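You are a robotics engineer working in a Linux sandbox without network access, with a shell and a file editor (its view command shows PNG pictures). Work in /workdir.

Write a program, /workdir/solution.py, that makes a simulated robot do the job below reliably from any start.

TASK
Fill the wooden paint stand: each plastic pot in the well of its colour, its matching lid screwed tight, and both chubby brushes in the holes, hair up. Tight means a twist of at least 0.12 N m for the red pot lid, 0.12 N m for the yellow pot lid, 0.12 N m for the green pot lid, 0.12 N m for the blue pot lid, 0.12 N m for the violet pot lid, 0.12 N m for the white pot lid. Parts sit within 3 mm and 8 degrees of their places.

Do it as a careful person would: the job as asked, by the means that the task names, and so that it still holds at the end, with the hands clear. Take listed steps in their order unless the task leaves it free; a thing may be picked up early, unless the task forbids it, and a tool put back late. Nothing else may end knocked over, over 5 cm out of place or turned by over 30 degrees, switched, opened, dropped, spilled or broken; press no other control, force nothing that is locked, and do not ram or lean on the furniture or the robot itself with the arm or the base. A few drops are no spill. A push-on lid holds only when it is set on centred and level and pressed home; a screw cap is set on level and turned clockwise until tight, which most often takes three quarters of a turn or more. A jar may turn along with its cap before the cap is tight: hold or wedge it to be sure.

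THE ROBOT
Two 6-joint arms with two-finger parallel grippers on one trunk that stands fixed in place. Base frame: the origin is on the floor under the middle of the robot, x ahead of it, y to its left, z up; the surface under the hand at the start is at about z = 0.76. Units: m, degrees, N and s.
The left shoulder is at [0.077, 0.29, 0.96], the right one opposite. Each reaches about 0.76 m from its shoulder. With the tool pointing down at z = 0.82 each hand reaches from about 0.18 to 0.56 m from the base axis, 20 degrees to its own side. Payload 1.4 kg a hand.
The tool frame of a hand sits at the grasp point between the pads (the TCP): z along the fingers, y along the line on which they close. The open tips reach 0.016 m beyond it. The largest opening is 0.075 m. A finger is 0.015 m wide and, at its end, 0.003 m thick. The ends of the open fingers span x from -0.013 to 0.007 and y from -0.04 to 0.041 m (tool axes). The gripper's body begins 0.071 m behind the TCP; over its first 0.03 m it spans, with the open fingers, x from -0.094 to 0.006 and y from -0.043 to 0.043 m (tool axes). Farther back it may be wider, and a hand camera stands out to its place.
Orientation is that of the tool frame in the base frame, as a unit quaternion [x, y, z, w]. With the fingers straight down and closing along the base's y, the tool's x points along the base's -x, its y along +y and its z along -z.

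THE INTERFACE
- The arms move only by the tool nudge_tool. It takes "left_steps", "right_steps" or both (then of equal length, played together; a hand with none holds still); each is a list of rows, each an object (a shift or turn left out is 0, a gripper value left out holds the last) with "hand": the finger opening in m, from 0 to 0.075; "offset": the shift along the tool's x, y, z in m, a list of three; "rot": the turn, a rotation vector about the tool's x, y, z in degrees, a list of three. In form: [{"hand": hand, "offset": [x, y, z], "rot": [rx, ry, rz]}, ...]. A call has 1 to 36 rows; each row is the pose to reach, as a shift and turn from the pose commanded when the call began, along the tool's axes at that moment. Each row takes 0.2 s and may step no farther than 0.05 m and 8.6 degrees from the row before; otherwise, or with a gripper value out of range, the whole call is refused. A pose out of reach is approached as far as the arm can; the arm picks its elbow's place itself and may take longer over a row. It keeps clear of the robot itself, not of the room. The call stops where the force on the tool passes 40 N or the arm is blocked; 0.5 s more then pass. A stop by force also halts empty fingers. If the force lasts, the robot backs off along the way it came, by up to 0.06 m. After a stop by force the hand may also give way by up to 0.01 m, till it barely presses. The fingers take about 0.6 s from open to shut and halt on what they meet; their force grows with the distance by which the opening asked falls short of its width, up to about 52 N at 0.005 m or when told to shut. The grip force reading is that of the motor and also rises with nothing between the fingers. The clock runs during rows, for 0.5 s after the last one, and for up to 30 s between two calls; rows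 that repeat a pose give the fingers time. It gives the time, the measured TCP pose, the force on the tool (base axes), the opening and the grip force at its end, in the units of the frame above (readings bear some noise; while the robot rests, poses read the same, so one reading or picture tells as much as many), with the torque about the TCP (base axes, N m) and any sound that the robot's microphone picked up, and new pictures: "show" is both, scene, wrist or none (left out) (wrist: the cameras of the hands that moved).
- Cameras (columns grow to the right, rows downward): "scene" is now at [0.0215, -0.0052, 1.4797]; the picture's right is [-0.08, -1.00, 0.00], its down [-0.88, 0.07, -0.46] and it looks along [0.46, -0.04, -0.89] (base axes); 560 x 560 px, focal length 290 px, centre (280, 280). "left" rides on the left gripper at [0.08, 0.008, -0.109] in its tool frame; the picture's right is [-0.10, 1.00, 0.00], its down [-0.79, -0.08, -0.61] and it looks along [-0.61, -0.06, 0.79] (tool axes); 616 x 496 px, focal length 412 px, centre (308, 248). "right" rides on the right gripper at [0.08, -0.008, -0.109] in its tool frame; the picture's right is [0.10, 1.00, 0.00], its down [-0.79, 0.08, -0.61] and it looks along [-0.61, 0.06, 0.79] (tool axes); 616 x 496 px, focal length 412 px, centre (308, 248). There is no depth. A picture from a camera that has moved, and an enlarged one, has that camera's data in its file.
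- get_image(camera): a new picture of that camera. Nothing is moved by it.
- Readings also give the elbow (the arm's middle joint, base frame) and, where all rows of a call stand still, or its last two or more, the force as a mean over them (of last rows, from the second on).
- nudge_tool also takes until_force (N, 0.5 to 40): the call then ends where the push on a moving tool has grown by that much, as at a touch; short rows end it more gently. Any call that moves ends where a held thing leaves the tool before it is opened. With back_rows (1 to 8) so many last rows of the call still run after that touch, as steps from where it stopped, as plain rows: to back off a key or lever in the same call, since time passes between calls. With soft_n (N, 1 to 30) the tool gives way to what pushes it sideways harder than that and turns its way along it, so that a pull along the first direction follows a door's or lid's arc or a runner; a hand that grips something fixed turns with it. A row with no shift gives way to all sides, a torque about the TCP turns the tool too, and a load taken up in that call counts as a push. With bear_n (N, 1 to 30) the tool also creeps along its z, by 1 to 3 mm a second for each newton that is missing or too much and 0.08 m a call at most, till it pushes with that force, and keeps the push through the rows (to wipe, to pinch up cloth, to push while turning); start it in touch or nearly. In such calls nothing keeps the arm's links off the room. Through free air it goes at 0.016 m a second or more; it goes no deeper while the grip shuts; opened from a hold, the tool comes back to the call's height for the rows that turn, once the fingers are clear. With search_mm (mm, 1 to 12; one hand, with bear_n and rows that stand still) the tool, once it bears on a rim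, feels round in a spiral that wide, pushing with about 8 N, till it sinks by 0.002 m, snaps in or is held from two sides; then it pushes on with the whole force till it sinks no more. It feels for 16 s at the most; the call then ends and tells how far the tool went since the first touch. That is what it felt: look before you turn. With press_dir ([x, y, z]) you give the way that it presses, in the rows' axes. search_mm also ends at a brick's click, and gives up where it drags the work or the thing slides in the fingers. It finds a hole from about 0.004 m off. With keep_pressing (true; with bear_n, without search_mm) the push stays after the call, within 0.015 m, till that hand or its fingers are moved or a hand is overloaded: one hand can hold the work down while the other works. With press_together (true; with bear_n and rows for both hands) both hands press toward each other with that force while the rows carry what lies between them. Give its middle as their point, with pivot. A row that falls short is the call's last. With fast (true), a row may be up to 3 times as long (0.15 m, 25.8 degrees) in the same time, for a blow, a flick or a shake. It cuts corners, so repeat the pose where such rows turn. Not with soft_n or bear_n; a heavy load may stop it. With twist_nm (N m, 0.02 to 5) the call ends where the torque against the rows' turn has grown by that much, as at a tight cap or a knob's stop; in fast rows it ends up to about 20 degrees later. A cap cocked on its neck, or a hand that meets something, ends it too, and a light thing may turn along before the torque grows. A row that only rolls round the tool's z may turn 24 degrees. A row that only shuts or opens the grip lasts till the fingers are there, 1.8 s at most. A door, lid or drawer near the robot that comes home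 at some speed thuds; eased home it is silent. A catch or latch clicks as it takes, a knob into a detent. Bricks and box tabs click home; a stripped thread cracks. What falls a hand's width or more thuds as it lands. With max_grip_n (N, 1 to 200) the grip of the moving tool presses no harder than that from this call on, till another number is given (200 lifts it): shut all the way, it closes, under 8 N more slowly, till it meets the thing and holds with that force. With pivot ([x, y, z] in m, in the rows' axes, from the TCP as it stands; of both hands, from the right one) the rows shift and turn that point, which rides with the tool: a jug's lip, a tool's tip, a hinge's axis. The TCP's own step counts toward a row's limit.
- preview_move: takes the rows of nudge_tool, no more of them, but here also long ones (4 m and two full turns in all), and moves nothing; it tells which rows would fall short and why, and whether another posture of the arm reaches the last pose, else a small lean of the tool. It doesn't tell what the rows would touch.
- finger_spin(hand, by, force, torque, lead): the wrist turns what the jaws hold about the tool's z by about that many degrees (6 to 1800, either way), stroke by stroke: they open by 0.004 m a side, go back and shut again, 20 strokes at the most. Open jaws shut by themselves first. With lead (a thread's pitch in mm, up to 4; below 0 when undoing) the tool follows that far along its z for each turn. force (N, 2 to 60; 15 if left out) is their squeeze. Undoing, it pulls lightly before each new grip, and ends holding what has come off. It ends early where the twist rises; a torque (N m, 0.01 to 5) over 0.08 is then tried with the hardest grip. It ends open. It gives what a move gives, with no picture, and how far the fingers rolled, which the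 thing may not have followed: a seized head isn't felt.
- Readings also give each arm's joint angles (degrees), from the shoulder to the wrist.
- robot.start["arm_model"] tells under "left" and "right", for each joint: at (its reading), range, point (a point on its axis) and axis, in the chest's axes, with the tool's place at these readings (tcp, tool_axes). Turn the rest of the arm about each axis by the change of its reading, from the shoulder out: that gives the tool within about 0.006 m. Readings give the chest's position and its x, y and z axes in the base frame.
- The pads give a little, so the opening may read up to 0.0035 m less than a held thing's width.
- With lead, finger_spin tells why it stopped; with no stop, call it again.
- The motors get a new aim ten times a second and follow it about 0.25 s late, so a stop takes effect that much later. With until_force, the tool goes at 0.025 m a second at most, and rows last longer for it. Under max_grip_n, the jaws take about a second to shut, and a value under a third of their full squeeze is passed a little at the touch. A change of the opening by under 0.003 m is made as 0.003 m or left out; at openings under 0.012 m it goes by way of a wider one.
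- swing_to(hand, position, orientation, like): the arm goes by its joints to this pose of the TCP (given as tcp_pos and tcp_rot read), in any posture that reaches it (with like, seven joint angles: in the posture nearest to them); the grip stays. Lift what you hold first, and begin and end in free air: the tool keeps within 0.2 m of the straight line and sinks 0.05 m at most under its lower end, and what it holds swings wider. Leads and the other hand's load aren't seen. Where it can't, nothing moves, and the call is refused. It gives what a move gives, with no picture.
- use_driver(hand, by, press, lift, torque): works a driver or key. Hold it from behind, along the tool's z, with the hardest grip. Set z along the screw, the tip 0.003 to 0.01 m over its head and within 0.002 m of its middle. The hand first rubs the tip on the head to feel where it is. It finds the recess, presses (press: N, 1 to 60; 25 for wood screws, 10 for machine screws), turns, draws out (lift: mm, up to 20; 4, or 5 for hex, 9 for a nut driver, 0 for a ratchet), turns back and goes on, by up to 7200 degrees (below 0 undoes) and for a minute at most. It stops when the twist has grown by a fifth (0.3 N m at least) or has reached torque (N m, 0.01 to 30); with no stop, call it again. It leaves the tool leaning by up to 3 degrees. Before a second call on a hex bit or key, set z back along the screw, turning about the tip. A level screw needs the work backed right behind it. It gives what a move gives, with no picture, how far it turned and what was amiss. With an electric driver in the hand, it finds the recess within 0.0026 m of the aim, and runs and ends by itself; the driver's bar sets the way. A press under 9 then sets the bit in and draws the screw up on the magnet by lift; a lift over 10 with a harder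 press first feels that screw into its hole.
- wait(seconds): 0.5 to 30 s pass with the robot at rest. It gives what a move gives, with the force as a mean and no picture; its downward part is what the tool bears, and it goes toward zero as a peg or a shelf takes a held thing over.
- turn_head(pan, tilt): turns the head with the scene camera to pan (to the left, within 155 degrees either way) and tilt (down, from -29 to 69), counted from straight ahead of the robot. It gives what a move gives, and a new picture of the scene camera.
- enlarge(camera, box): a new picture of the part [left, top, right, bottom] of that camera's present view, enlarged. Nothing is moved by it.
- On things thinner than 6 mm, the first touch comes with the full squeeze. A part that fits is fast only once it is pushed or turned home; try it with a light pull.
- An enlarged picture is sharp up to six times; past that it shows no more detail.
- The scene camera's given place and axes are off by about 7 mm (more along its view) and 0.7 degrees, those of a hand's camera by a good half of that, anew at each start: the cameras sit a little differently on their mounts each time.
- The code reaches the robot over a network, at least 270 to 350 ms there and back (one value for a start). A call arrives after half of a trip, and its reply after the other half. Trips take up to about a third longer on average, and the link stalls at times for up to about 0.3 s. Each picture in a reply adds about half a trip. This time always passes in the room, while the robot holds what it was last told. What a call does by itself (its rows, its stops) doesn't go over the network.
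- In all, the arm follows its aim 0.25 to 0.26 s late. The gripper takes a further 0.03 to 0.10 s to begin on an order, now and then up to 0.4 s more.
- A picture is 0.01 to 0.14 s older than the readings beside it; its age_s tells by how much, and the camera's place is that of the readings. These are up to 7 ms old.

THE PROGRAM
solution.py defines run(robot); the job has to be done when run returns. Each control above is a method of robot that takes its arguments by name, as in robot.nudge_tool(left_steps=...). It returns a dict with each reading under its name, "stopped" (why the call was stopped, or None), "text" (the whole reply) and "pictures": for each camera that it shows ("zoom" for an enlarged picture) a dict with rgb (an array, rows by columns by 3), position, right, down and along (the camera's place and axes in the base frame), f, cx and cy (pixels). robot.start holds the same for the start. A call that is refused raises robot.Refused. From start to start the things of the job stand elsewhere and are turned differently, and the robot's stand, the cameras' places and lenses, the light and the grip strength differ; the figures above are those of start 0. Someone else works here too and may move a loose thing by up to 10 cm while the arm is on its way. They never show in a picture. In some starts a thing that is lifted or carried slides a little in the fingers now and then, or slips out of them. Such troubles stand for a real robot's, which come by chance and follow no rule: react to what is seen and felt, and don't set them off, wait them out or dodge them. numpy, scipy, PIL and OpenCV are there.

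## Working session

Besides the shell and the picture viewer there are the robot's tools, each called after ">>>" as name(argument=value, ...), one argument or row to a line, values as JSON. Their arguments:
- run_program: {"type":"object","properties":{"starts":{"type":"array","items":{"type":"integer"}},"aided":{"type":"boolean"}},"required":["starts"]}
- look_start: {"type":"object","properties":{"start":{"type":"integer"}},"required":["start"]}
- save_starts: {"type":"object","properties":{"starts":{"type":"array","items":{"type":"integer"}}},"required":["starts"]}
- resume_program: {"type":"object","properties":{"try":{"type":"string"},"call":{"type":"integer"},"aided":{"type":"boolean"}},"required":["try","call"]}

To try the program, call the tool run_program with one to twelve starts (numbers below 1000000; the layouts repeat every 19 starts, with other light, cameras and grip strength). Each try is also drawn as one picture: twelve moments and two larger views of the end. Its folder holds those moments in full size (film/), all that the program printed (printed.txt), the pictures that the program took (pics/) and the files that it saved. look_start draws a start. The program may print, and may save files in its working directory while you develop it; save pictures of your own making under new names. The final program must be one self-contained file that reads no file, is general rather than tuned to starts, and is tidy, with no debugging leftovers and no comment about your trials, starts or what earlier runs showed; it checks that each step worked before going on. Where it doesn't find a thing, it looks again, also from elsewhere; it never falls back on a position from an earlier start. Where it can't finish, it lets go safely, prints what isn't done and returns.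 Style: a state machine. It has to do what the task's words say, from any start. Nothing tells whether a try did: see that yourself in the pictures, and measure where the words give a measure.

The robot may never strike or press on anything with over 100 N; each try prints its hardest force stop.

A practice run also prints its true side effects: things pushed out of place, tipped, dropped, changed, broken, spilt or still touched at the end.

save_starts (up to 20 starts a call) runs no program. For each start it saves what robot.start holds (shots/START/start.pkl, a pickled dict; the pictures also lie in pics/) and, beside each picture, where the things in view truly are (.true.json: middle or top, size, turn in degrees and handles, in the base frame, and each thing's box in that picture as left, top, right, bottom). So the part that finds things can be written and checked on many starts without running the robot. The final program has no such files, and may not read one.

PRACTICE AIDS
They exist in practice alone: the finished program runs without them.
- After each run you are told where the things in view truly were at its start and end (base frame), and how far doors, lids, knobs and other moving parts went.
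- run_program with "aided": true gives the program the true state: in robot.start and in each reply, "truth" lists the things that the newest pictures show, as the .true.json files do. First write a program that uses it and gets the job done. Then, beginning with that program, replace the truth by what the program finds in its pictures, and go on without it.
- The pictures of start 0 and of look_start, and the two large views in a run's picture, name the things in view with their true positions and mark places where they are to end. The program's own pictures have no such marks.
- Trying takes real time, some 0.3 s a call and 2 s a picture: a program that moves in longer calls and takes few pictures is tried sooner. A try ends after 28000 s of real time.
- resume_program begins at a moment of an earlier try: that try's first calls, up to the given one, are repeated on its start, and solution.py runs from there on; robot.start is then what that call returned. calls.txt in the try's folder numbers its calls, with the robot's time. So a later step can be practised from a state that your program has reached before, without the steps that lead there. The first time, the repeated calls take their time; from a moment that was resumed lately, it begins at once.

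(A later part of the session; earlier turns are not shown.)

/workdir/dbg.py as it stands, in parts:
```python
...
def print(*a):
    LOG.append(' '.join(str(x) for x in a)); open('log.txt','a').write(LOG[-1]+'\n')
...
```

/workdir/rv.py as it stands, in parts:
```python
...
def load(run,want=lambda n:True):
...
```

>>> save_starts(
  starts=[1020,1021,1022,1023,1024,1025,1026,1027,1028,1029,1030,1031,1032,1033,1034,1035,1036,1037,1038,1039],
)

```text
shots/1020: start.pkl, pics/000_scene.true.json, pics/000_right.true.json, pics/000_left.true.json
shots/1021: start.pkl, pics/000_scene.true.json, pics/000_right.true.json, pics/000_left.true.json
shots/1022: start.pkl, pics/000_scene.true.json, pics/000_right.true.json, pics/000_left.true.json
shots/1023: start.pkl, pics/000_scene.true.json, pics/000_right.true.json, pics/000_left.true.json
shots/1024: start.pkl, pics/000_scene.true.json, pics/000_right.true.json, pics/000_left.true.json
shots/1025: start.pkl, pics/000_scene.true.json, pics/000_right.true.json, pics/000_left.true.json
shots/1026: start.pkl, pics/000_scene.true.json, pics/000_right.true.json, pics/000_left.true.json
shots/1027: start.pkl, pics/000_scene.true.json, pics/000_right.true.json, pics/000_left.true.json
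shots/1028: start.pkl, pics/000_scene.true.json, pics/000_right.true.json, pics/000_left.true.json
shots/1029: start.pkl, pics/000_scene.true.json, pics/000_right.true.json, pics/000_left.true.json
shots/1030: start.pkl, pics/000_scene.true.json, pics/000_right.true.json, pics/000_left.true.json
shots/1031: start.pkl, pics/000_scene.true.json, pics/000_right.true.json, pics/000_left.true.json
shots/1032: start.pkl, pics/000_scene.true.json, pics/000_right.true.json, pics/000_left.true.json
shots/1033: start.pkl, pics/000_scene.true.json, pics/000_right.true.json, pics/000_left.true.json
shots/1034: start.pkl, pics/000_scene.true.json, pics/000_right.true.json, pics/000_left.true.json
shots/1035: start.pkl, pics/000_scene.true.json, pics/000_right.true.json, pics/000_left.true.json
shots/1036: start.pkl, pics/000_scene.true.json, pics/000_right.true.json, pics/000_left.true.json
shots/1037: start.pkl, pics/000_scene.true.json, pics/000_right.true.json, pics/000_left.true.json
shots/1038: start.pkl, pics/000_scene.true.json, pics/000_right.true.json, pics/000_left.true.json
shots/1039: start.pkl, pics/000_scene.true.json, pics/000_right.true.json, pics/000_left.true.json
```

>>> save_starts(
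  starts=[1040,1041,1042,1043,1044,1045,1046,1047,1048,1049,1050,1051,1052,1053,1054,1055,1056,1057,1058,1059],
)

```text
shots/1040: start.pkl, pics/000_scene.true.json, pics/000_right.true.json, pics/000_left.true.json
shots/1041: start.pkl, pics/000_scene.true.json, pics/000_right.true.json, pics/000_left.true.json
shots/1042: start.pkl, pics/000_scene.true.json, pics/000_right.true.json, pics/000_left.true.json
shots/1043: start.pkl, pics/000_scene.true.json, pics/000_right.true.json, pics/000_left.true.json
shots/1044: start.pkl, pics/000_scene.true.json, pics/000_right.true.json, pics/000_left.true.json
shots/1045: start.pkl, pics/000_scene.true.json, pics/000_right.true.json, pics/000_left.true.json
shots/1046: start.pkl, pics/000_scene.true.json, pics/000_right.true.json, pics/000_left.true.json
shots/1047: start.pkl, pics/000_scene.true.json, pics/000_right.true.json, pics/000_left.true.json
shots/1048: start.pkl, pics/000_scene.true.json, pics/000_right.true.json, pics/000_left.true.json
shots/1049: start.pkl, pics/000_scene.true.json, pics/000_right.true.json, pics/000_left.true.json
shots/1050: start.pkl, pics/000_scene.true.json, pics/000_right.true.json, pics/000_left.true.json
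shots/1051: start.pkl, pics/000_scene.true.json, pics/000_right.true.json, pics/000_left.true.json
shots/1052: start.pkl, pics/000_scene.true.json, pics/000_right.true.json, pics/000_left.true.json
shots/1053: start.pkl, pics/000_scene.true.json, pics/000_right.true.json, pics/000_left.true.json
shots/1054: start.pkl, pics/000_scene.true.json, pics/000_right.true.json, pics/000_left.true.json
shots/1055: start.pkl, pics/000_scene.true.json, pics/000_right.true.json, pics/000_left.true.json
shots/1056: start.pkl, pics/000_scene.true.json, pics/000_right.true.json, pics/000_left.true.json
shots/1057: start.pkl, pics/000_scene.true.json, pics/000_right.true.json, pics/000_left.true.json
shots/1058: start.pkl, pics/000_scene.true.json, pics/000_right.true.json, pics/000_left.true.json
shots/1059: start.pkl, pics/000_scene.true.json, pics/000_right.true.json, pics/000_left.true.json
```

```bash
cd /workdir && awk '/stage_pot white/{f=1} f' runs/037_start12/log.txt | grep -v -E "anchor" | cut -c1-135 | head -48
```

```text
#1182 stage_pot white t=2286 real=1688
  #1186 rest white pot 1 [491.2 438.3 789.8] m0.83 err [-5.3  2.   2.8] tilt 0/0
  #1189 rest white pot 2 [491.9 438.2 790.1] m0.87 err [-4.6  1.9  3.1] tilt 0/0
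  #1196 take left white pot grip [ 0.8 -0.   4.3] lean 0/0.0 w 34.3
  #1199 held left white pot 1 moved [-0.6 -0.1  0.9] 0.5 deg m0.88 err [-5.   2.1  2.3] tilt 1/0
  #1203 held left white pot 1 moved [-0.1  0.   0.2] 0.1 deg m0.93 err [ 0.7 -1.8  0.6] tilt 1/2
  #1209 down left [317.8 -39.4 779. ]
#1209 set_lid white t=2338 real=1715
  #1216 rest white lid 1 [ 345.8 -317.   776.4] m0.88 err [ 2.3 -1.3  2.4] tilt 0/0
  #1219 rest white lid 2 [ 346.8 -319.1  773.4] m0.89 err [ 3.3 -3.4 -0.6] tilt 0/0
  #1226 take right white lid grip [ 0.3  0.  11.9] lean 0/-0.0 w 35.6
  #1229 held right white lid 1 moved [-0.5 -0.1  0.1] 1.2 deg m0.92 err [ 3.4 -2.6 -0.7] tilt 2/0
  #1232 held right white lid 1 moved [ 0.4 -0.  -0.9] 2.3 deg m0.77 err [-0.3 -2.9 -0.8] tilt 2/2
  #1234 rest white pot 1 [317.5 -39.2 779.9] m0.94 err [-0.  -2.5  0.9] tilt 0/0
  #1243 INSERT right white lid True [ 0.5 -0.1 -0.5] tilt 0.4 grip [ 0.2 -0.2 11. ] lean -3/0.2 w 35.6 beside [0. 0.]
#1245 screw_lid white t=2403 real=1748
  #1291 held right white jar 1 moved [ 1.4 -0.  -1.6] 1.7 deg m0.91 err [ 1.3 -2.5 -1.4] tilt 1/1
#1291 tighten_lid white t=2505 real=1788
  #1298 held right white jar 1 moved [-1.9 13.8 -5.6] 3.2 deg m0.55 err [-25.1   0.3   7.3] tilt 87/44
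trouble: the white jar is not seen in the right hand
#1301 recover white t=2532 real=1805
#1301 survey white t=2532 real=1805
  lost []
#1308 stage_pot white t=2554 real=1819
  #1312 held right white jar 1 moved [8.9 0.4 3.9] 0.5 deg m0.46 err [ 12.4  -2.1 -11.9] tilt 0/67
  #1318 down right [317.8 -39.4 779. ]
#1318 screw_lid white t=2576 real=1829
trouble: the right hand, 0 mm open, does not hold the white lid
#1332 recover white t=2601 real=1837
#1334 survey white t=2605 real=1839
  lost []
#1340 stage_pot white t=2621 real=1849
  #1345 rest white jar 1 [311.  -41.2 777.7] m0.74 err [ 2.5 -3.5 -0.3] tilt 95/89
  #1348 rest white jar 2 [308.8 -40.4 777.2] m0.76 err [ 0.3 -2.7 -0.8] tilt 91/89
  #1355 take right white jar grip [-14.1   0.    2.4] lean 113/-0.0 w 34.7
  #1358 held right white jar 1 moved [ 2.  -0.3 -0.4] 0.8 deg m0.71 err [-0.1 -2.4  0.2] tilt 91/90
  #1364 held right white jar 1 moved [-2.  -0.9 -1.2] 1.7 deg m0.76 err [ 0.3 -5.  -0.5] tilt 59/121
  #1367 held right white jar 2 moved [-2.  -0.5 -0.5] 1.9 deg m0.84 err [ 0.4 -4.3 -1. ] tilt 59/121
  #1374 take left white jar grip [ 6.6  0.  21.7] lean -23/-0.0 w 34.3
  #1374 met at [-61.4 -32.3 868.2] axis [-0.3  0.8  0.5]
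  #1379 held left white jar 1 moved [-0.2 -0.1 -0.3] 0.5 deg m0.79 err [ 0.8 -4.7  0.2] tilt 59/121
  #1383 held left white jar 1 moved [ 0.  0. -0.] 0.2 deg m0.78 err [ 0.2 -2.  -2.6] tilt 1/179
  #1389 down left [317.8 -39.4 779. ]
#1389 screw_lid white t=2723 real=1914
  #1413 held left white jar 1 moved [ 1.  -0.  -2.8] 0.7 deg m0.65 err [ 2.5 -2.1  0.4] tilt 2/178
#1413 tighten_lid white t=2764 real=1933
  #1420 held left white jar 1 moved [2.  1.6 2.8] 4.0 deg m0.77 err [-2.6 -5.1 -1.3] tilt 90/90
  #1423 held left white jar 2 moved [-0.5  2.1  1.5] 1.3 deg m0.68 err [-0.1 -3.7 -1.1] tilt 90/90
```

```bash
cd /workdir && grep -h -c "left the tool" runs/037_start*/log.txt | tr '\n' ' '; echo; for s in 1 3 6 8 9 10 11 15 16; do echo == $s; grep -B2 -m2 "^trouble" runs/037_start$s/log.txt | cut -c1-125 | grep -v "^--"; done; cat > t30.py <<'EOF'
import pickle,glob,numpy as np,cv2
R=[]
for d in sorted(glob.glob('shots/*')):
    P=pickle.load(open(d+'/start.pkl','rb'))['pictures']
    for k,p in P.items():
        im=p['rgb'].astype(np.float32)/255; h,s,v=cv2.split(cv2.cvtColor(im,cv2.COLOR_RGB2HSV))
        t=(abs(h-196)<25)&(s>.5); w=(abs((h-35+180)%360-180)<30)&(s>.2)&(s<.7)&(v>.25)
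        c=np.median(im[w],0); g=im.mean(2); lap=np.abs(cv2.Laplacian(g,-1))
        R.append((d[6:],k,c[0]/c[1],c[2]/c[1],c[1],np.median(im[t],0)[2]/np.median(im[t],0)[1],np.median(lap[t])*100,np.percentile(lap,99.5),(im.max(2)>.99).mean()))
for k in ('scene','left','right'):
    A=[r for r in R if r[1]==k]; a=np.array([r[2:] for r in A])
    print(k,len(A),'\n lo',a.min(0).round(2),[A[i][0] for i in a.argmin(0)],'\n md',np.median(a,0).round(2),'\n hi',a.max(0).round(2),[A[i][0] for i in a.argmax(0)], 'casts',[A[i][0] for i in np.flatnonzero(abs(a[:,0]-np.median(a[:,0]))>.09)])
EOF
python3 t30.py
```

```text
0 0 0 0 0 0 0 0 0 0 0 0 
== 1
  SEATED chubby brush off [1.3 0.5 1. ] tilt 0
#1195 inspect_brush chubby brush t=2423 real=1770
trouble: the stand is not where it was
== 3
  #518 rest violet lid 1 [ 484.1 -180.5  772. ] m0.88 err [-1.3 -2.3 -0. ] tilt 20/20
  #521 rest violet lid 2 [ 484.7 -180.9  771.5] m0.91 err [-0.7 -2.7 -0.5] tilt 20/20
trouble: the right hand, 0 mm open, does not hold the violet lid
#535 stage_pot violet t=1086 real=1063
#535 set_lid violet t=1086 real=1063
trouble: no hand can get at the violet lid
== 6
  #324 anchor [-0.7  0.3 -1.1] [-0.1 -0.1  0.1]
  #378 INSERT left red jar False [-3.7  1.6 24.3] tilt 0.8 grip [ 9.5  0.4 20.1] lean -41/-0.7 w 35.6 beside [-0.1 -2. ]
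trouble: the red jar does not go into its well
  #657 anchor [-0.5  0.5 -1.1] [0.1 0.1 0. ]
  #705 INSERT right green jar False [-2.8 -2.1 23.2] tilt 1.2 grip [ 8.5  0.1 22.5] lean -41/-0.2 w 35.6 beside [ 1.1 -1.7]
trouble: the green jar does not go into its well
== 8
  lost []
#1138 plant_brush chubby brush t=2225 real=1651
trouble: the chubby brush is not where it was
  lost []
#1148 plant_brush chubby brush t=2249 real=1681
trouble: the chubby brush is not where it was
== 9
  #286 rest green lid 1 [ 540.5 -427.6  773.9] m0.93 err [ 2.7 -1.5  1.9] tilt 21/20
  #289 rest green lid 2 [ 540.9 -428.7  772.1] m0.90 err [ 3.  -2.6  0.1] tilt 20/20
trouble: the right hand, 0 mm open, does not hold the green lid
#302 stage_pot green t=633 real=704
#302 set_lid green t=633 real=704
trouble: no hand can get at the green lid
== 10
  lost []
#459 stage_pot violet t=953 real=969
trouble: the violet pot is not where it was
  #1206 met at [-120.8   -2.1  868.9] axis [-0.7  0.5  0.5]
  #1217 anchor [-0.2 -0.8  0.2] [ 0.1  0.1 -0.2]
trouble: the right arm finds no free way
== 11
  lost []
#988 stage_pot blue t=1727 real=1383
trouble: the blue pot is not where it was
  SEATED chubby brush off [1.2 0.1 1. ] tilt 0
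#1513 inspect_brush chubby brush t=2595 real=1843
trouble: the stand is not where it was
== 15
  #77 held left red pot 2 moved [-2.9 -0.7 -1.7] 13.0 deg m0.86 err [-2.  0.  1.] tilt 83/82
  #77 take right red pot False
trouble: the red pot has turned in the left hand
  #94 held left red pot 2 moved [-3.2 -0.5 -1.7] 13.0 deg m0.85 err [-1.2  0.1  1.2] tilt 84/82
  #94 take right red pot False
trouble: the red pot has turned in the left hand
== 16
  #1415 take right chubby brush grip [16.6  0.  42. ] lean -23/-0.0 w 10.4
  #1415 met at [-59.3 -29.5 871.7] axis [ 0.3 -0.8  0.5]
trouble: the left arm finds no free way
scene 79 
 lo [1.11 0.7  0.33 1.24 0.78 0.25 0.  ] ['1012', '0', '1028', '1036', '1018', '1028', '1000'] 
 md [1.18 0.74 0.41 1.34 1.44 0.53 0.  ] 
 hi [1.23 0.85 0.59 1.42 2.61 0.97 0.02] ['1030', '1036', '1052', '1011', '6', '3', '1052'] casts []
left 79 
 lo [1.08 0.66 0.43 1.2  0.52 0.1  0.  ] ['1003', '13', '1056', '13', '4', '1039', '0'] 
 md [1.16 0.71 0.56 1.33 1.05 0.38 0.  ] 
 hi [1.4  0.78 0.68 1.43 1.96 0.98 0.08] ['13', '1045', '1036', '1011', '1030', '1010', '1032'] casts ['1013', '13', '6']
right 79 
 lo [1.09 0.64 0.47 1.18 0.52 0.11 0.  ] ['1031', '1032', '1051', '1038', '15', '1002', '1'] 
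 md [1.16 0.71 0.6  1.32 1.05 0.37 0.  ] 
 hi [1.28 0.77 0.88 1.4  2.09 0.89 0.4 ] ['1013', '1009', '1038', '1012', '18', '3', '1038'] casts ['1013']
```

```bash
cd /workdir && ls && wc -l geo.py plan.py hand.py see.py job.py && cat geo.py
```

```text
build.sh
cal.pkl
dbg.py
ds.py
dv.py
ed.py
exp.py
geo.py
hand.py
job.py
kin.py
lib.py
m1.py
m2.py
m3.py
m4.py
m5.py
m6.py
mk.sh
o23.pkl
off.py
old
pics
plan.py
refs.pkl
runs
rv.py
see.py
sheet.py
shots
solution.py
start0
t1.py
t10.py
t11.py
t12.py
t13.py
t14.py
t15.py
t16.py
t17.py
t18.py
t19.py
t2.py
t20.py
t21.py
t22.py
t23.py
t24.py
t25.py
t26.py
t27.py
t28.py
t29.py
t3.py
t30.py
t4.py
t5.py
t6.py
t7.py
t8.py
t9.py
v
vis.py
x1.py
x2.py
x3.py
x4.py
x5.py
  203 geo.py
  151 plan.py
  183 hand.py
  481 see.py
  728 job.py
 1746 total
from collections import Counter
from copy import copy
from itertools import combinations, product

import cv2
import numpy as np
from numpy.lib.stride_tricks import sliding_window_view
from scipy.ndimage import maximum_filter
from scipy.optimize import least_squares
from scipy.spatial import ConvexHull
from scipy.spatial.transform import Rotation

# ---------------------------------------------------------------- geometry

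X, Y, Z = np.eye(3)
DOWN = np.diag([-1.0, 1.0, -1.0])


def norm(v):
    return np.linalg.norm(v, axis=-1)


def unit(v):
    return v / np.maximum(norm(v), 1e-12)[..., None]


def angle(a, b):
    return np.degrees(np.arccos(np.clip((unit(a) * unit(b)).sum(-1), -1, 1)))


def ramp(x, zero, one):
    return np.clip((x - zero) / (one - zero), 0, 1)


def turn(vector):
    """Rotation matrix, or a stack of them, for a rotation vector."""
    vector = np.asarray(vector, float)
    return Rotation.from_rotvec(vector.reshape(-1, 3)).as_matrix().reshape(vector.shape + (3,))


def pose(rotation=np.eye(3), position=(0, 0, 0)):
    rotation, position = np.asarray(rotation), np.asarray(position)
    T = np.zeros(np.broadcast_shapes(rotation.shape[:-2], position.shape[:-1]) + (4, 4))
    T[..., :3, :3], T[..., :3, 3], T[..., 3, 3] = rotation, position, 1
    return T


def shift(position):
    return pose(position=position)


def spin(degrees, axis=Z):
    return pose(turn(np.radians(degrees)[..., None] * axis))


def inv(T):
    return np.linalg.inv(T)


def apply(T, points):
    """Points moved by a pose, or by each of a stack of poses."""
    points = np.asarray(points)
    moved = np.atleast_2d(points) @ np.swapaxes(T[..., :3, :3], -1, -2) + T[..., None, :3, 3]
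    return moved if points.ndim > 1 else moved[..., 0, :]


def twist(x):
    """Pose for a shift and a rotation vector."""
    return pose(turn(x[..., 3:6]), x[..., :3])


def untwist(T):
    return np.concatenate([T[..., :3, 3], Rotation.from_matrix(T[..., :3, :3]).as_rotvec()], -1)


def along(axis, position):
    """A pose at a position whose z is the given axis."""
    axis = unit(np.asarray(axis, float))
    y = unit(np.cross(axis, np.where(np.abs(axis[..., :1]) < 0.9, X, Y)))
    return pose(np.stack([np.cross(y, axis), y, axis], -1), position)


def aligned(T, goal):
    """The goal, spun about its z so as to differ least from T."""
    R = goal[:3, :3].T @ T[:3, :3]
    return goal @ spin(np.degrees(np.arctan2(R[1, 0] - R[0, 1], R[0, 0] + R[1, 1])))


def line(A, B, step):
    """Poses on the straight way from A to B, at most a step apart."""
    way = untwist(inv(A) @ B)
    count = int(max(norm(way[:3]) / step, np.degrees(norm(way[3:])) / min(7, 500 * step))) + 1
    return A @ twist(np.linspace(0, 1, count + 1)[1:, None] * way)


def box(low, high):
    return np.array(list(product(*zip(low, high))))


def circle(radius, height=0.0, count=48):
    a = np.arange(count) * 2 * np.pi / count
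    return np.stack([radius * np.cos(a), radius * np.sin(a), height + 0 * a], -1)


def directions(tilts, step):
    """Axes at these tilts from upright, about a step in degrees apart."""
    return np.vstack([circle(np.sin(tilt), np.cos(tilt), max(1, round(360 / step * np.sin(tilt)))) for tilt in np.radians(tilts)])


# ---------------------------------------------------------------- arm model

SHOULDER_OUT, UPPER_ARM, FOREARM, WRIST = 0.02, 0.264, 0.2523, 0.0739
FOREARM_BEND = np.radians(13.76)
WRIST_TO_TCP = np.array([0.044, 0, 0.1664])
JOINT_LOW = np.radians([-130, -80, 28, -87, -81, -117])
JOINT_HIGH = np.radians([130, 115, 170, 87, 81, 117])


def links(q):
    """Elbow, wrist and tool for joint angles, seen from the arm's root."""
    yaw = turn(q[..., :1] * Z)
    pitches = np.cumsum(q[..., 1:4], -1) - [0, FOREARM_BEND, 0]
    upper, fore, hand = (yaw @ turn(pitches[..., i, None] * Y) for i in range(3))
    elbow = SHOULDER_OUT * yaw[..., 0] + UPPER_ARM * upper[..., 2]
    wrist = elbow + FOREARM * fore[..., 2]
    tool = hand @ turn(q[..., 4:5] * X) @ turn(q[..., 5:] * Z)
    return elbow, wrist, pose(tool, wrist + WRIST * hand[..., 2] + tool @ WRIST_TO_TCP)


def joint_angles(T):
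    """Joint angles for a tool pose seen from the arm's root; the elbow is up, and stretches no farther than it may."""
    centre = T[..., :3, 3] - T[..., :3, :3] @ WRIST_TO_TCP
    yaw = np.arctan2(centre[..., 1], centre[..., 0])
    R = turn(-yaw[..., None] * Z) @ T[..., :3, :3]
    pitch = np.arctan2(R[..., 0, 2], R[..., 2, 2]) % (2 * np.pi)
    side = -np.arcsin(np.clip(R[..., 1, 2], -1, 1))
    roll = np.arctan2(R[..., 1, 0], R[..., 1, 1])
    out = norm(centre[..., :2]) - SHOULDER_OUT - WRIST * np.sin(pitch)
    up = centre[..., 2] - WRIST * np.cos(pitch)
    bend = np.arccos(np.clip((out**2 + up**2 - UPPER_ARM**2 - FOREARM**2) / (2 * UPPER_ARM * FOREARM), -1, 1))
    bend = np.maximum(bend, JOINT_LOW[2] - FOREARM_BEND)
    lift = np.arctan2(out, up) - np.arctan2(FOREARM * np.sin(bend), UPPER_ARM + FOREARM * np.cos(bend))
    elbow = bend + FOREARM_BEND
    return np.stack([yaw, lift, elbow, pitch - lift - elbow, side, roll], -1)


class ArmModel:
    """Where the tool truly is for a reading: root, joint, sag and camera-mount errors, learnt from pictures."""

    MEAN = np.r_[np.zeros(12), np.radians([0.03, 0.05, 0.4, 0.4]), np.zeros(6)]
    SPREAD = np.r_[[0.01] * 3, np.radians([1, 1, 1, 0.7, 1.2, 1.5, 2.5, 2.5, 2.5]),
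                   np.radians([0.05, 0.15, 0.3, 0.4]), [0.004] * 3, np.radians([0.35] * 3)]

    def __init__(self, root, mount):
        self.root, self.nominal_mount = shift(root), mount
        self.errors = self.MEAN

    @property
    def mount(self):
        return self.nominal_mount @ twist(self.errors[16:])

    def bend(self, q):
        """How far the joints truly stand from their readings."""
        elbow, wrist, tool = links(q)
        hand = apply(tool, [-0.04, 0, -0.11])
        radial = turn(q[..., :1] * Z)[..., 0]
        e, w, h = ((p * radial).sum(-1) for p in (elbow, wrist, hand))
        sideways = -np.cross(radial, hand)[..., 2] * np.cos(q[..., 1:4].sum(-1))
        load = [0 * e, 11 * e + 13 * w + 11 * h, 13 * (w - e) + 11 * (h - e), 11 * (h - w), 7 * sideways, 0 * e]
        return self.errors[6:12] + np.stack(load, -1) * np.r_[0, self.errors[12:16], 0]

    def joints_read(self, read):
        return joint_angles(inv(self.root) @ read)

    def read(self, q):
        return self.root @ links(q)[2]

    def true(self, q):
        return self.root @ twist(self.errors[:6]) @ links(q + self.bend(q))[2]

    def joints(self, true):
        """The joint readings at which the tool has this true pose."""
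        q = joint_angles(inv(self.root @ twist(self.errors[:6])) @ true)
        return q - self.bend(q - self.errors[6:12])

    def margin(self, true):
        """Degrees to the nearest joint limit, leaving the sag aside."""
        q = joint_angles(inv(self.root @ twist(self.errors[:6])) @ true) - self.errors[6:12]
        return np.degrees(np.minimum(q - JOINT_LOW, JOINT_HIGH - q).min(-1))

    def learn(self, q, cameras):
        """Fits the errors to true camera poses at joint readings; gives the worst miss in metres."""
        weight = 1 / np.r_[[0.0006] * 3, np.radians([0.12] * 3)]

        def misses(errors):
            self.errors = errors
            return untwist(self.nominal_mount @ inv(cameras) @ self.true(q) @ self.mount @ inv(self.nominal_mount))

        def misfit(errors):
            return np.r_[(misses(errors) * weight).ravel(), (errors - self.MEAN) / self.SPREAD]

        best = least_squares(misfit, self.errors, x_scale=self.SPREAD, loss='soft_l1', f_scale=3, max_nfev=10).x
        return norm(misses(best)[:, :3]).max()
```

```bash
cd /workdir && cat plan.py
```

```text
from geo import *

# ---------------------------------------------------------------- the things, in the frame that the stand sets

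TABLE, BOARD, ON_RESTS, STAND_TOP = 0.76, 0.768, 0.784, 0.788
STAND_HALF = np.array([0.075, 0.125])
WELLS = {'red': (0.045, 0.087), 'green': (0.045, 0.022), 'violet': (0.045, -0.043),
         'yellow': (-0.026, 0.087), 'blue': (-0.026, 0.022), 'white': (-0.026, -0.043)}
HOLES = [(0.04, -0.1), (-0.03, -0.1)]
WELL_DEPTH, HOLE_DEPTH = 0.013, 0.022

# Radius and ends along the axis, which points to the mouth, the lid's top or the hair. A jar is a pot with its lid.
SIZES = {'pot': (0.018, -0.019, 0.019), 'lid': (0.0185, -0.006, 0.006),
         'jar': (0.0185, -0.019, 0.021), 'brush': (0.006, -0.078, 0.078)}
FERRULE = 0.041


class Thing:
    def __init__(self, kind, colour, place):
        self.kind, self.colour, self.pose = kind, colour, place

    def __str__(self):
        return f'{self.colour} {self.kind}'

    @property
    def radius(self):
        return SIZES[self.kind][0]

    @property
    def opening(self):
        """How wide the fingers open for it."""
        return 2 * self.radius + 0.016

    @property
    def mark(self):
        """The point by which it is spotted."""
        return apply(self.pose, FERRULE * Z * (self.kind == 'brush'))

    def outline(self):
        """Points on its surface, in its own frame."""
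        radius, low, high = SIZES[self.kind]
        return np.vstack([circle(radius, z, 8) for z in np.linspace(low, high, int((high - low) / 0.015) + 2)])

    def bottom(self):
        return apply(self.pose, self.outline())[:, 2].min()

    def distance(self, points):
        radius, low, high = SIZES[self.kind]
        p = apply(inv(self.pose), points)
        return np.maximum(norm(p[..., :2]) - radius, np.abs(p[..., 2] - (low + high) / 2) - (high - low) / 2)


class Solid:
    """A convex obstacle given by its corners."""

    def __init__(self, corners):
        self.corners = corners
        self.planes = np.unique(ConvexHull(corners).equations.round(6), axis=0)

    def distance(self, points):
        return (points @ self.planes[:, :3].T + self.planes[:, 3]).max(-1)


def hand_parts(opening):
    """Corners of the convex parts of a hand in its tool frame, the fingers first."""
    def section(side, z, back, thickness):
        return [(x, side * (opening / 2 + y), z) for x in (back, 0.006) for y in (0, thickness)]

    levels = [(0.016, -0.006, 0.003), (-0.02, -0.041, 0.009), (-0.071, -0.097, 0.028)]
    fingers = [np.array(section(side, *a) + section(side, *b)) for a, b in zip(levels, levels[1:]) for side in (1, -1)]
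    return fingers + [box((-0.097, -0.045, -0.105), (0.008, 0.045, -0.071)),
                      box((-0.08, -0.036, -0.21), (-0.008, 0.036, -0.105)),
                      box((0.008, -0.014, -0.125), (0.07, 0.014, -0.1)),
                      box((0.07, -0.022, -0.136), (0.104, 0.022, -0.1))]


def filled(corners, step):
    """Points on and in a convex part."""
    return np.vstack([np.linspace(a, b, int(norm(a - b) / step) + 2) for a, b in combinations(corners, 2)])


def hand_outline(opening):
    """Points on and in a hand, in its tool frame."""
    points = np.vstack([filled(part, 0.014) for part in hand_parts(opening)])
    corners = np.vstack(hand_parts(opening))
    return np.vstack([corners, points[np.unique(np.round(points / 0.014), axis=0, return_index=True)[1]]])


def clearance(tools, outline, obstacles, floor=TABLE, enough=0.02):
    """For each tool pose, how far the outline stays from the floor and the obstacles."""
    gap = np.minimum((tools[:, 2, :3] @ outline.T).min(1) + tools[:, 2, 3] - floor, enough)
    free = np.flatnonzero(gap > 0)
    points = apply(tools[free], outline).reshape(-1, 3)
    owner = np.repeat(free, len(outline))
    hulls = [o.corners if isinstance(o, Solid) else apply(o.pose, o.outline()) for o in obstacles]
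    low = points[:, 2] < max([hull[:, 2].max() for hull in hulls], default=0) + enough
    points, owner = points[low], owner[low]
    for obstacle, hull in zip(obstacles, hulls):
        near = ((points > hull.min(0) - enough) & (points < hull.max(0) + enough)).all(1)
        np.minimum.at(gap, owner[near], obstacle.distance(points[near]))
    return gap


# ---------------------------------------------------------------- grasps

APPROACH, HOVER = 0.06, 0.045
SPINS = spin(np.arange(0, 360, 10.0))


def make_grasps(kind, places):
    """Tool poses in a thing's frame, up to a spin about its axis, and their merits.

    They lean every way from the axis, at places given as (height on the axis, distance ahead of the TCP, merit).
    """
    tools, merits = [], []
    palm = [Solid(part) for part in hand_parts(0)[4:]]
    outline = Thing(kind, None, None).outline()
    for lean, (height, ahead, merit) in product(np.arange(-180, 180, 7.5), places):
        tool = pose(DOWN, height * Z) @ spin(lean, Y) @ shift(-ahead * Z)
        if min(part.distance(apply(inv(tool), outline)).min() for part in palm) > 0.008:
            tools.append(tool)
            merits.append(merit - 0.3 * abs(np.sin(np.radians(lean))) * (kind != 'brush'))
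    return np.array(tools), np.array(merits)


GRASPS = {
    'pot': make_grasps('pot', [(-0.008, 0.008, -0.1), (-0.002, 0.008, 0)]),
    'lid': make_grasps('lid', [(h, 0.01, -30 * abs(h - 0.002)) for h in (-0.002, 0, 0.002, 0.004)]),
    'jar': make_grasps('jar', [(-0.008, 0.008, -0.1), (0.015, 0.009, 0)]),
    'brush': make_grasps('brush', [(h, a, -20 * abs(a - 0.006) - 5 * abs(h))
                                   for h in (-0.04, -0.02, 0, 0.042) for a in (0.006, 0.012)]),
}


def rate(model, tools, opening, obstacles, floor):
    """Merit of working at each tool pose: room at the joints and around the hand; -inf where there is none."""
    shape, tools = tools.shape[:-2], tools.reshape(-1, 4, 4)
    merits = np.full(len(tools), -np.inf)
    keep = np.flatnonzero(model.margin(tools) > 2)
    back = tools[keep] @ shift(-APPROACH * Z)
    margin = np.min([model.margin(T) for T in (tools[keep], back, shift(HOVER * Z) @ tools[keep])], 0)
    keep, back, margin = keep[margin > 2], back[margin > 2], margin[margin > 2]
    outline = hand_outline(opening)
    gap = clearance(tools[keep], outline, [], floor)
    keep, back, margin = keep[gap > 0], back[gap > 0], margin[gap > 0]
    tips = outline[:, 2] > 0.008
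    gap = np.min([clearance(T, outline[~tips], obstacles, floor) for T in (tools[keep], back)], 0)
    tip_gap = clearance(tools[keep], outline[tips], obstacles, floor - 0.002)
    merit = ramp(margin, 0, 12) + ramp(gap, 0, 0.008) + 0.5 * ramp(tip_gap, 0, 0.004)
    merits[keep] = np.where((gap > 0.002) & (tip_gap > 0.001), merit, -np.inf)
    return merits.reshape(shape)
```

```bash
cd /workdir && cat hand.py
```

```text
from plan import *

# ---------------------------------------------------------------- arms

STROKE_STEP = 6.0
WRIST_FROM_TOOL = np.array([-0.044, 0, -0.24])


class Trouble(Exception):
    """A step did not work."""


def camera_pose(picture):
    axes = np.array([picture['right'], picture['down'], picture['along']]).T
    return pose(Rotation.from_matrix(axes).as_matrix(), picture['position'])


class Arm:
    """One arm, moved in true poses of its tool."""

    def __init__(self, robot, side, readings):
        self.robot, self.side, self.readings = robot, side, readings
        self.sign = 1 if side == 'left' else -1
        self.command = self.read
        self.model = ArmModel([0.06, 0.3 * self.sign, 0.96], inv(self.read) @ camera_pose(robot.start['pictures'][side]))
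        self.rest = joint_angles(pose(DOWN, [0.27, 0, 0.04])) + np.radians([72 * self.sign, 0, 0, 0, 0, 0])
        self.lag = np.zeros(6)
        self.load = self.grip = None

    @property
    def read(self):
        return pose(Rotation.from_quat(self.readings[self.side + '_tcp_rot']).as_matrix(), self.readings[self.side + '_tcp_pos'])

    @property
    def joints(self):
        return self.model.joints_read(self.read)

    @property
    def tool(self):
        return self.model.true(self.joints)

    @property
    def aim(self):
        return self.model.true(self.model.joints_read(self.command))

    @property
    def camera(self):
        return self.tool @ self.model.mount

    @property
    def opening(self):
        return self.readings[self.side + '_grip_width']

    @property
    def torque(self):
        return np.dot(self.readings[self.side + '_moment'], self.read[:3, 2])

    @property
    def load_pose(self):
        return self.tool @ self.grip

    def outline(self):
        """Points on the hand and its load, in the tool frame."""
        load = [apply(self.grip, self.load.outline())] if self.load else []
        return np.vstack([hand_outline(self.opening), *load])

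    def parts(self):
        """Corners of the convex parts of the hand and the arm."""
        joints = [*apply(self.model.root, [0 * Z, *links(self.joints)[:2]]), apply(self.tool, WRIST_FROM_TOOL + 0.04 * Z)]
        ball = 0.048 * directions([0, 60, 120, 180], 60)
        return [apply(self.tool, part) for part in hand_parts(self.opening)] + [np.r_[a + ball, b + ball] for a, b in zip(joints, joints[1:])]

    def nudge(self, rows):
        """After a stop, or a row out of reach, the robot counts from where the tool has got to."""
        reply = self.robot.nudge_tool(**{self.side + '_steps': rows})
        self.readings.update(reply)
        if reply['stopped'] or 'out of reach' in reply['text']:
            self.command = self.read
            raise Trouble(f"the {self.side} arm {reply['stopped'] or 'fell short'}")

    def go(self, path):
        """Goes through true poses, a row for each."""
        aims = [self.command]
        for aim in self.model.read(np.clip(self.model.joints(path), JOINT_LOW, JOINT_HIGH)):
            aims.extend(line(aims[-1], aim, 0.04))
        for first in range(1, len(aims), 24):
            part = np.array(aims[first:first + 24])
            ways, self.command = untwist(inv(self.command) @ part), part[-1]
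            self.nudge([{'offset': way[:3].tolist(), 'rot': np.degrees(way[3:]).tolist()} for way in ways])

    def move(self, goal, step=0.015):
        self.go(line(self.aim, goal, step))

    def glide(self, goal, stage=0.01):
        """Goes straight to a pose in short stages, aiming off by as much as the joints have been lagging."""
        way = line(self.tool, goal, stage / 2)
        for part in np.array_split(way, (len(way) + 1) // 2):
            lag = self.model.joints_read(self.command) - self.joints
            self.lag = 0.7 * lag + 0.3 * self.lag
            self.go(self.model.true(self.model.joints(part) + self.lag))

    def press(self, depth):
        """Aims lower by a depth, slowly; the soft joints turn that into about 0.3 N a millimetre."""
        self.move(shift(-depth * Z) @ self.aim, 0.0025)

    def travel(self, goal, obstacles, must=False):
        """Goes to a pose by the lowest way that clears the obstacles, or by the best one if it must."""
        outline, start = self.outline(), self.aim

        def gaps(poses):
            return np.minimum(*(clearance(shift(-sag * Z) @ poses, outline, obstacles) for sag in (0, 0.008)))

        def reached(poses):
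            return np.clip(self.model.joints(poses), JOINT_LOW, JOINT_HIGH)

        def way(height):
            def raised(T):
                return shift(np.maximum(0, height - apply(T, outline)[..., 2].min(-1))[..., None] * Z) @ T

            a, b = reached(raised(start)), reached(raised(goal))
            across = self.model.true(np.linspace(a, b, int(np.degrees(np.abs(b - a).max()) / 4) + 2))
            return self.model.true(reached(np.vstack([line(start, raised(start), 0.02), raised(across),
                                                      line(raised(goal), goal, 0.02)])))

        ends = gaps(np.array([start, goal]))
        wanted = min(0.012, ends.min() - 0.001)
        short = norm(goal[:3, 3] - start[:3, 3]) < 0.08
        tried = []
        for height in [TABLE] * int(short) + [0.825, 0.86, 0.9, 0.94, 0.98]:
            path = way(height)
            tried.append((gaps(path).min(), path))
            if tried[-1][0] >= wanted:
                break
        gap, path = max(tried, key=lambda entry: entry[0])
        if gap < min(0, ends[0], max(ends[1], -0.002)) - 0.004 and not must:
            raise Trouble(f'the {self.side} arm finds no free way')
        self.go(path)
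        miss = untwist(inv(self.command) @ self.read)
        if norm(miss[:3]) > 0.03 or norm(miss[3:]) > 0.12:
            self.command = self.read
            raise Trouble(f'the {self.side} arm has not arrived')

    def stroke(self, place, grasp, obstacles):
        """The longest run of clockwise spins of a place through which the hand can keep a grasp."""
        spins = spin(-np.arange(0, 720, STROKE_STEP))
        tools = place @ spins @ grasp
        barred = (self.model.margin(tools) < 5) | (clearance(tools, hand_outline(0.053), obstacles) < 0.004)
        runs = np.split(spins, np.flatnonzero(barred))
        return max((run[1:] for run in runs), key=len)

    def park(self, obstacles):
        if np.abs(self.joints - self.rest).max() > 0.1:
            self.travel(self.model.true(self.rest), obstacles, True)

    def settle(self):
        self.readings.update(self.robot.wait(seconds=0.5))

    def set_opening(self, opening):
        self.nudge([{'hand': opening}] * 2)

    def fits(self, thing):
        return 0.72 * 2 * thing.radius - 0.001 < self.opening < 2 * thing.radius + 0.002

    def check_grip(self, thing):
        if not self.fits(thing):
            raise Trouble(f'the {self.side} hand, {1000 * self.opening:.0f} mm open, does not hold the {thing}')

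    def shut_on(self, thing):
        """Grips a thing, which the pads centre and square up between them."""
        self.set_opening(0)
        self.check_grip(thing)
        seen = inv(self.tool) @ thing.pose
        self.load, self.grip = thing, along(seen[:3, 2] * [1, 0, 1], seen[:3, 3] * [1, 0, 1])

    def release(self):
        """Opens the hand and draws it back."""
        thing, self.load = self.load, None
        thing.pose = self.load_pose
        self.withdraw(thing.opening)

    def withdraw(self, opening):
        self.set_opening(opening)
        self.move(self.aim @ shift(-APPROACH * Z), 0.01)
```

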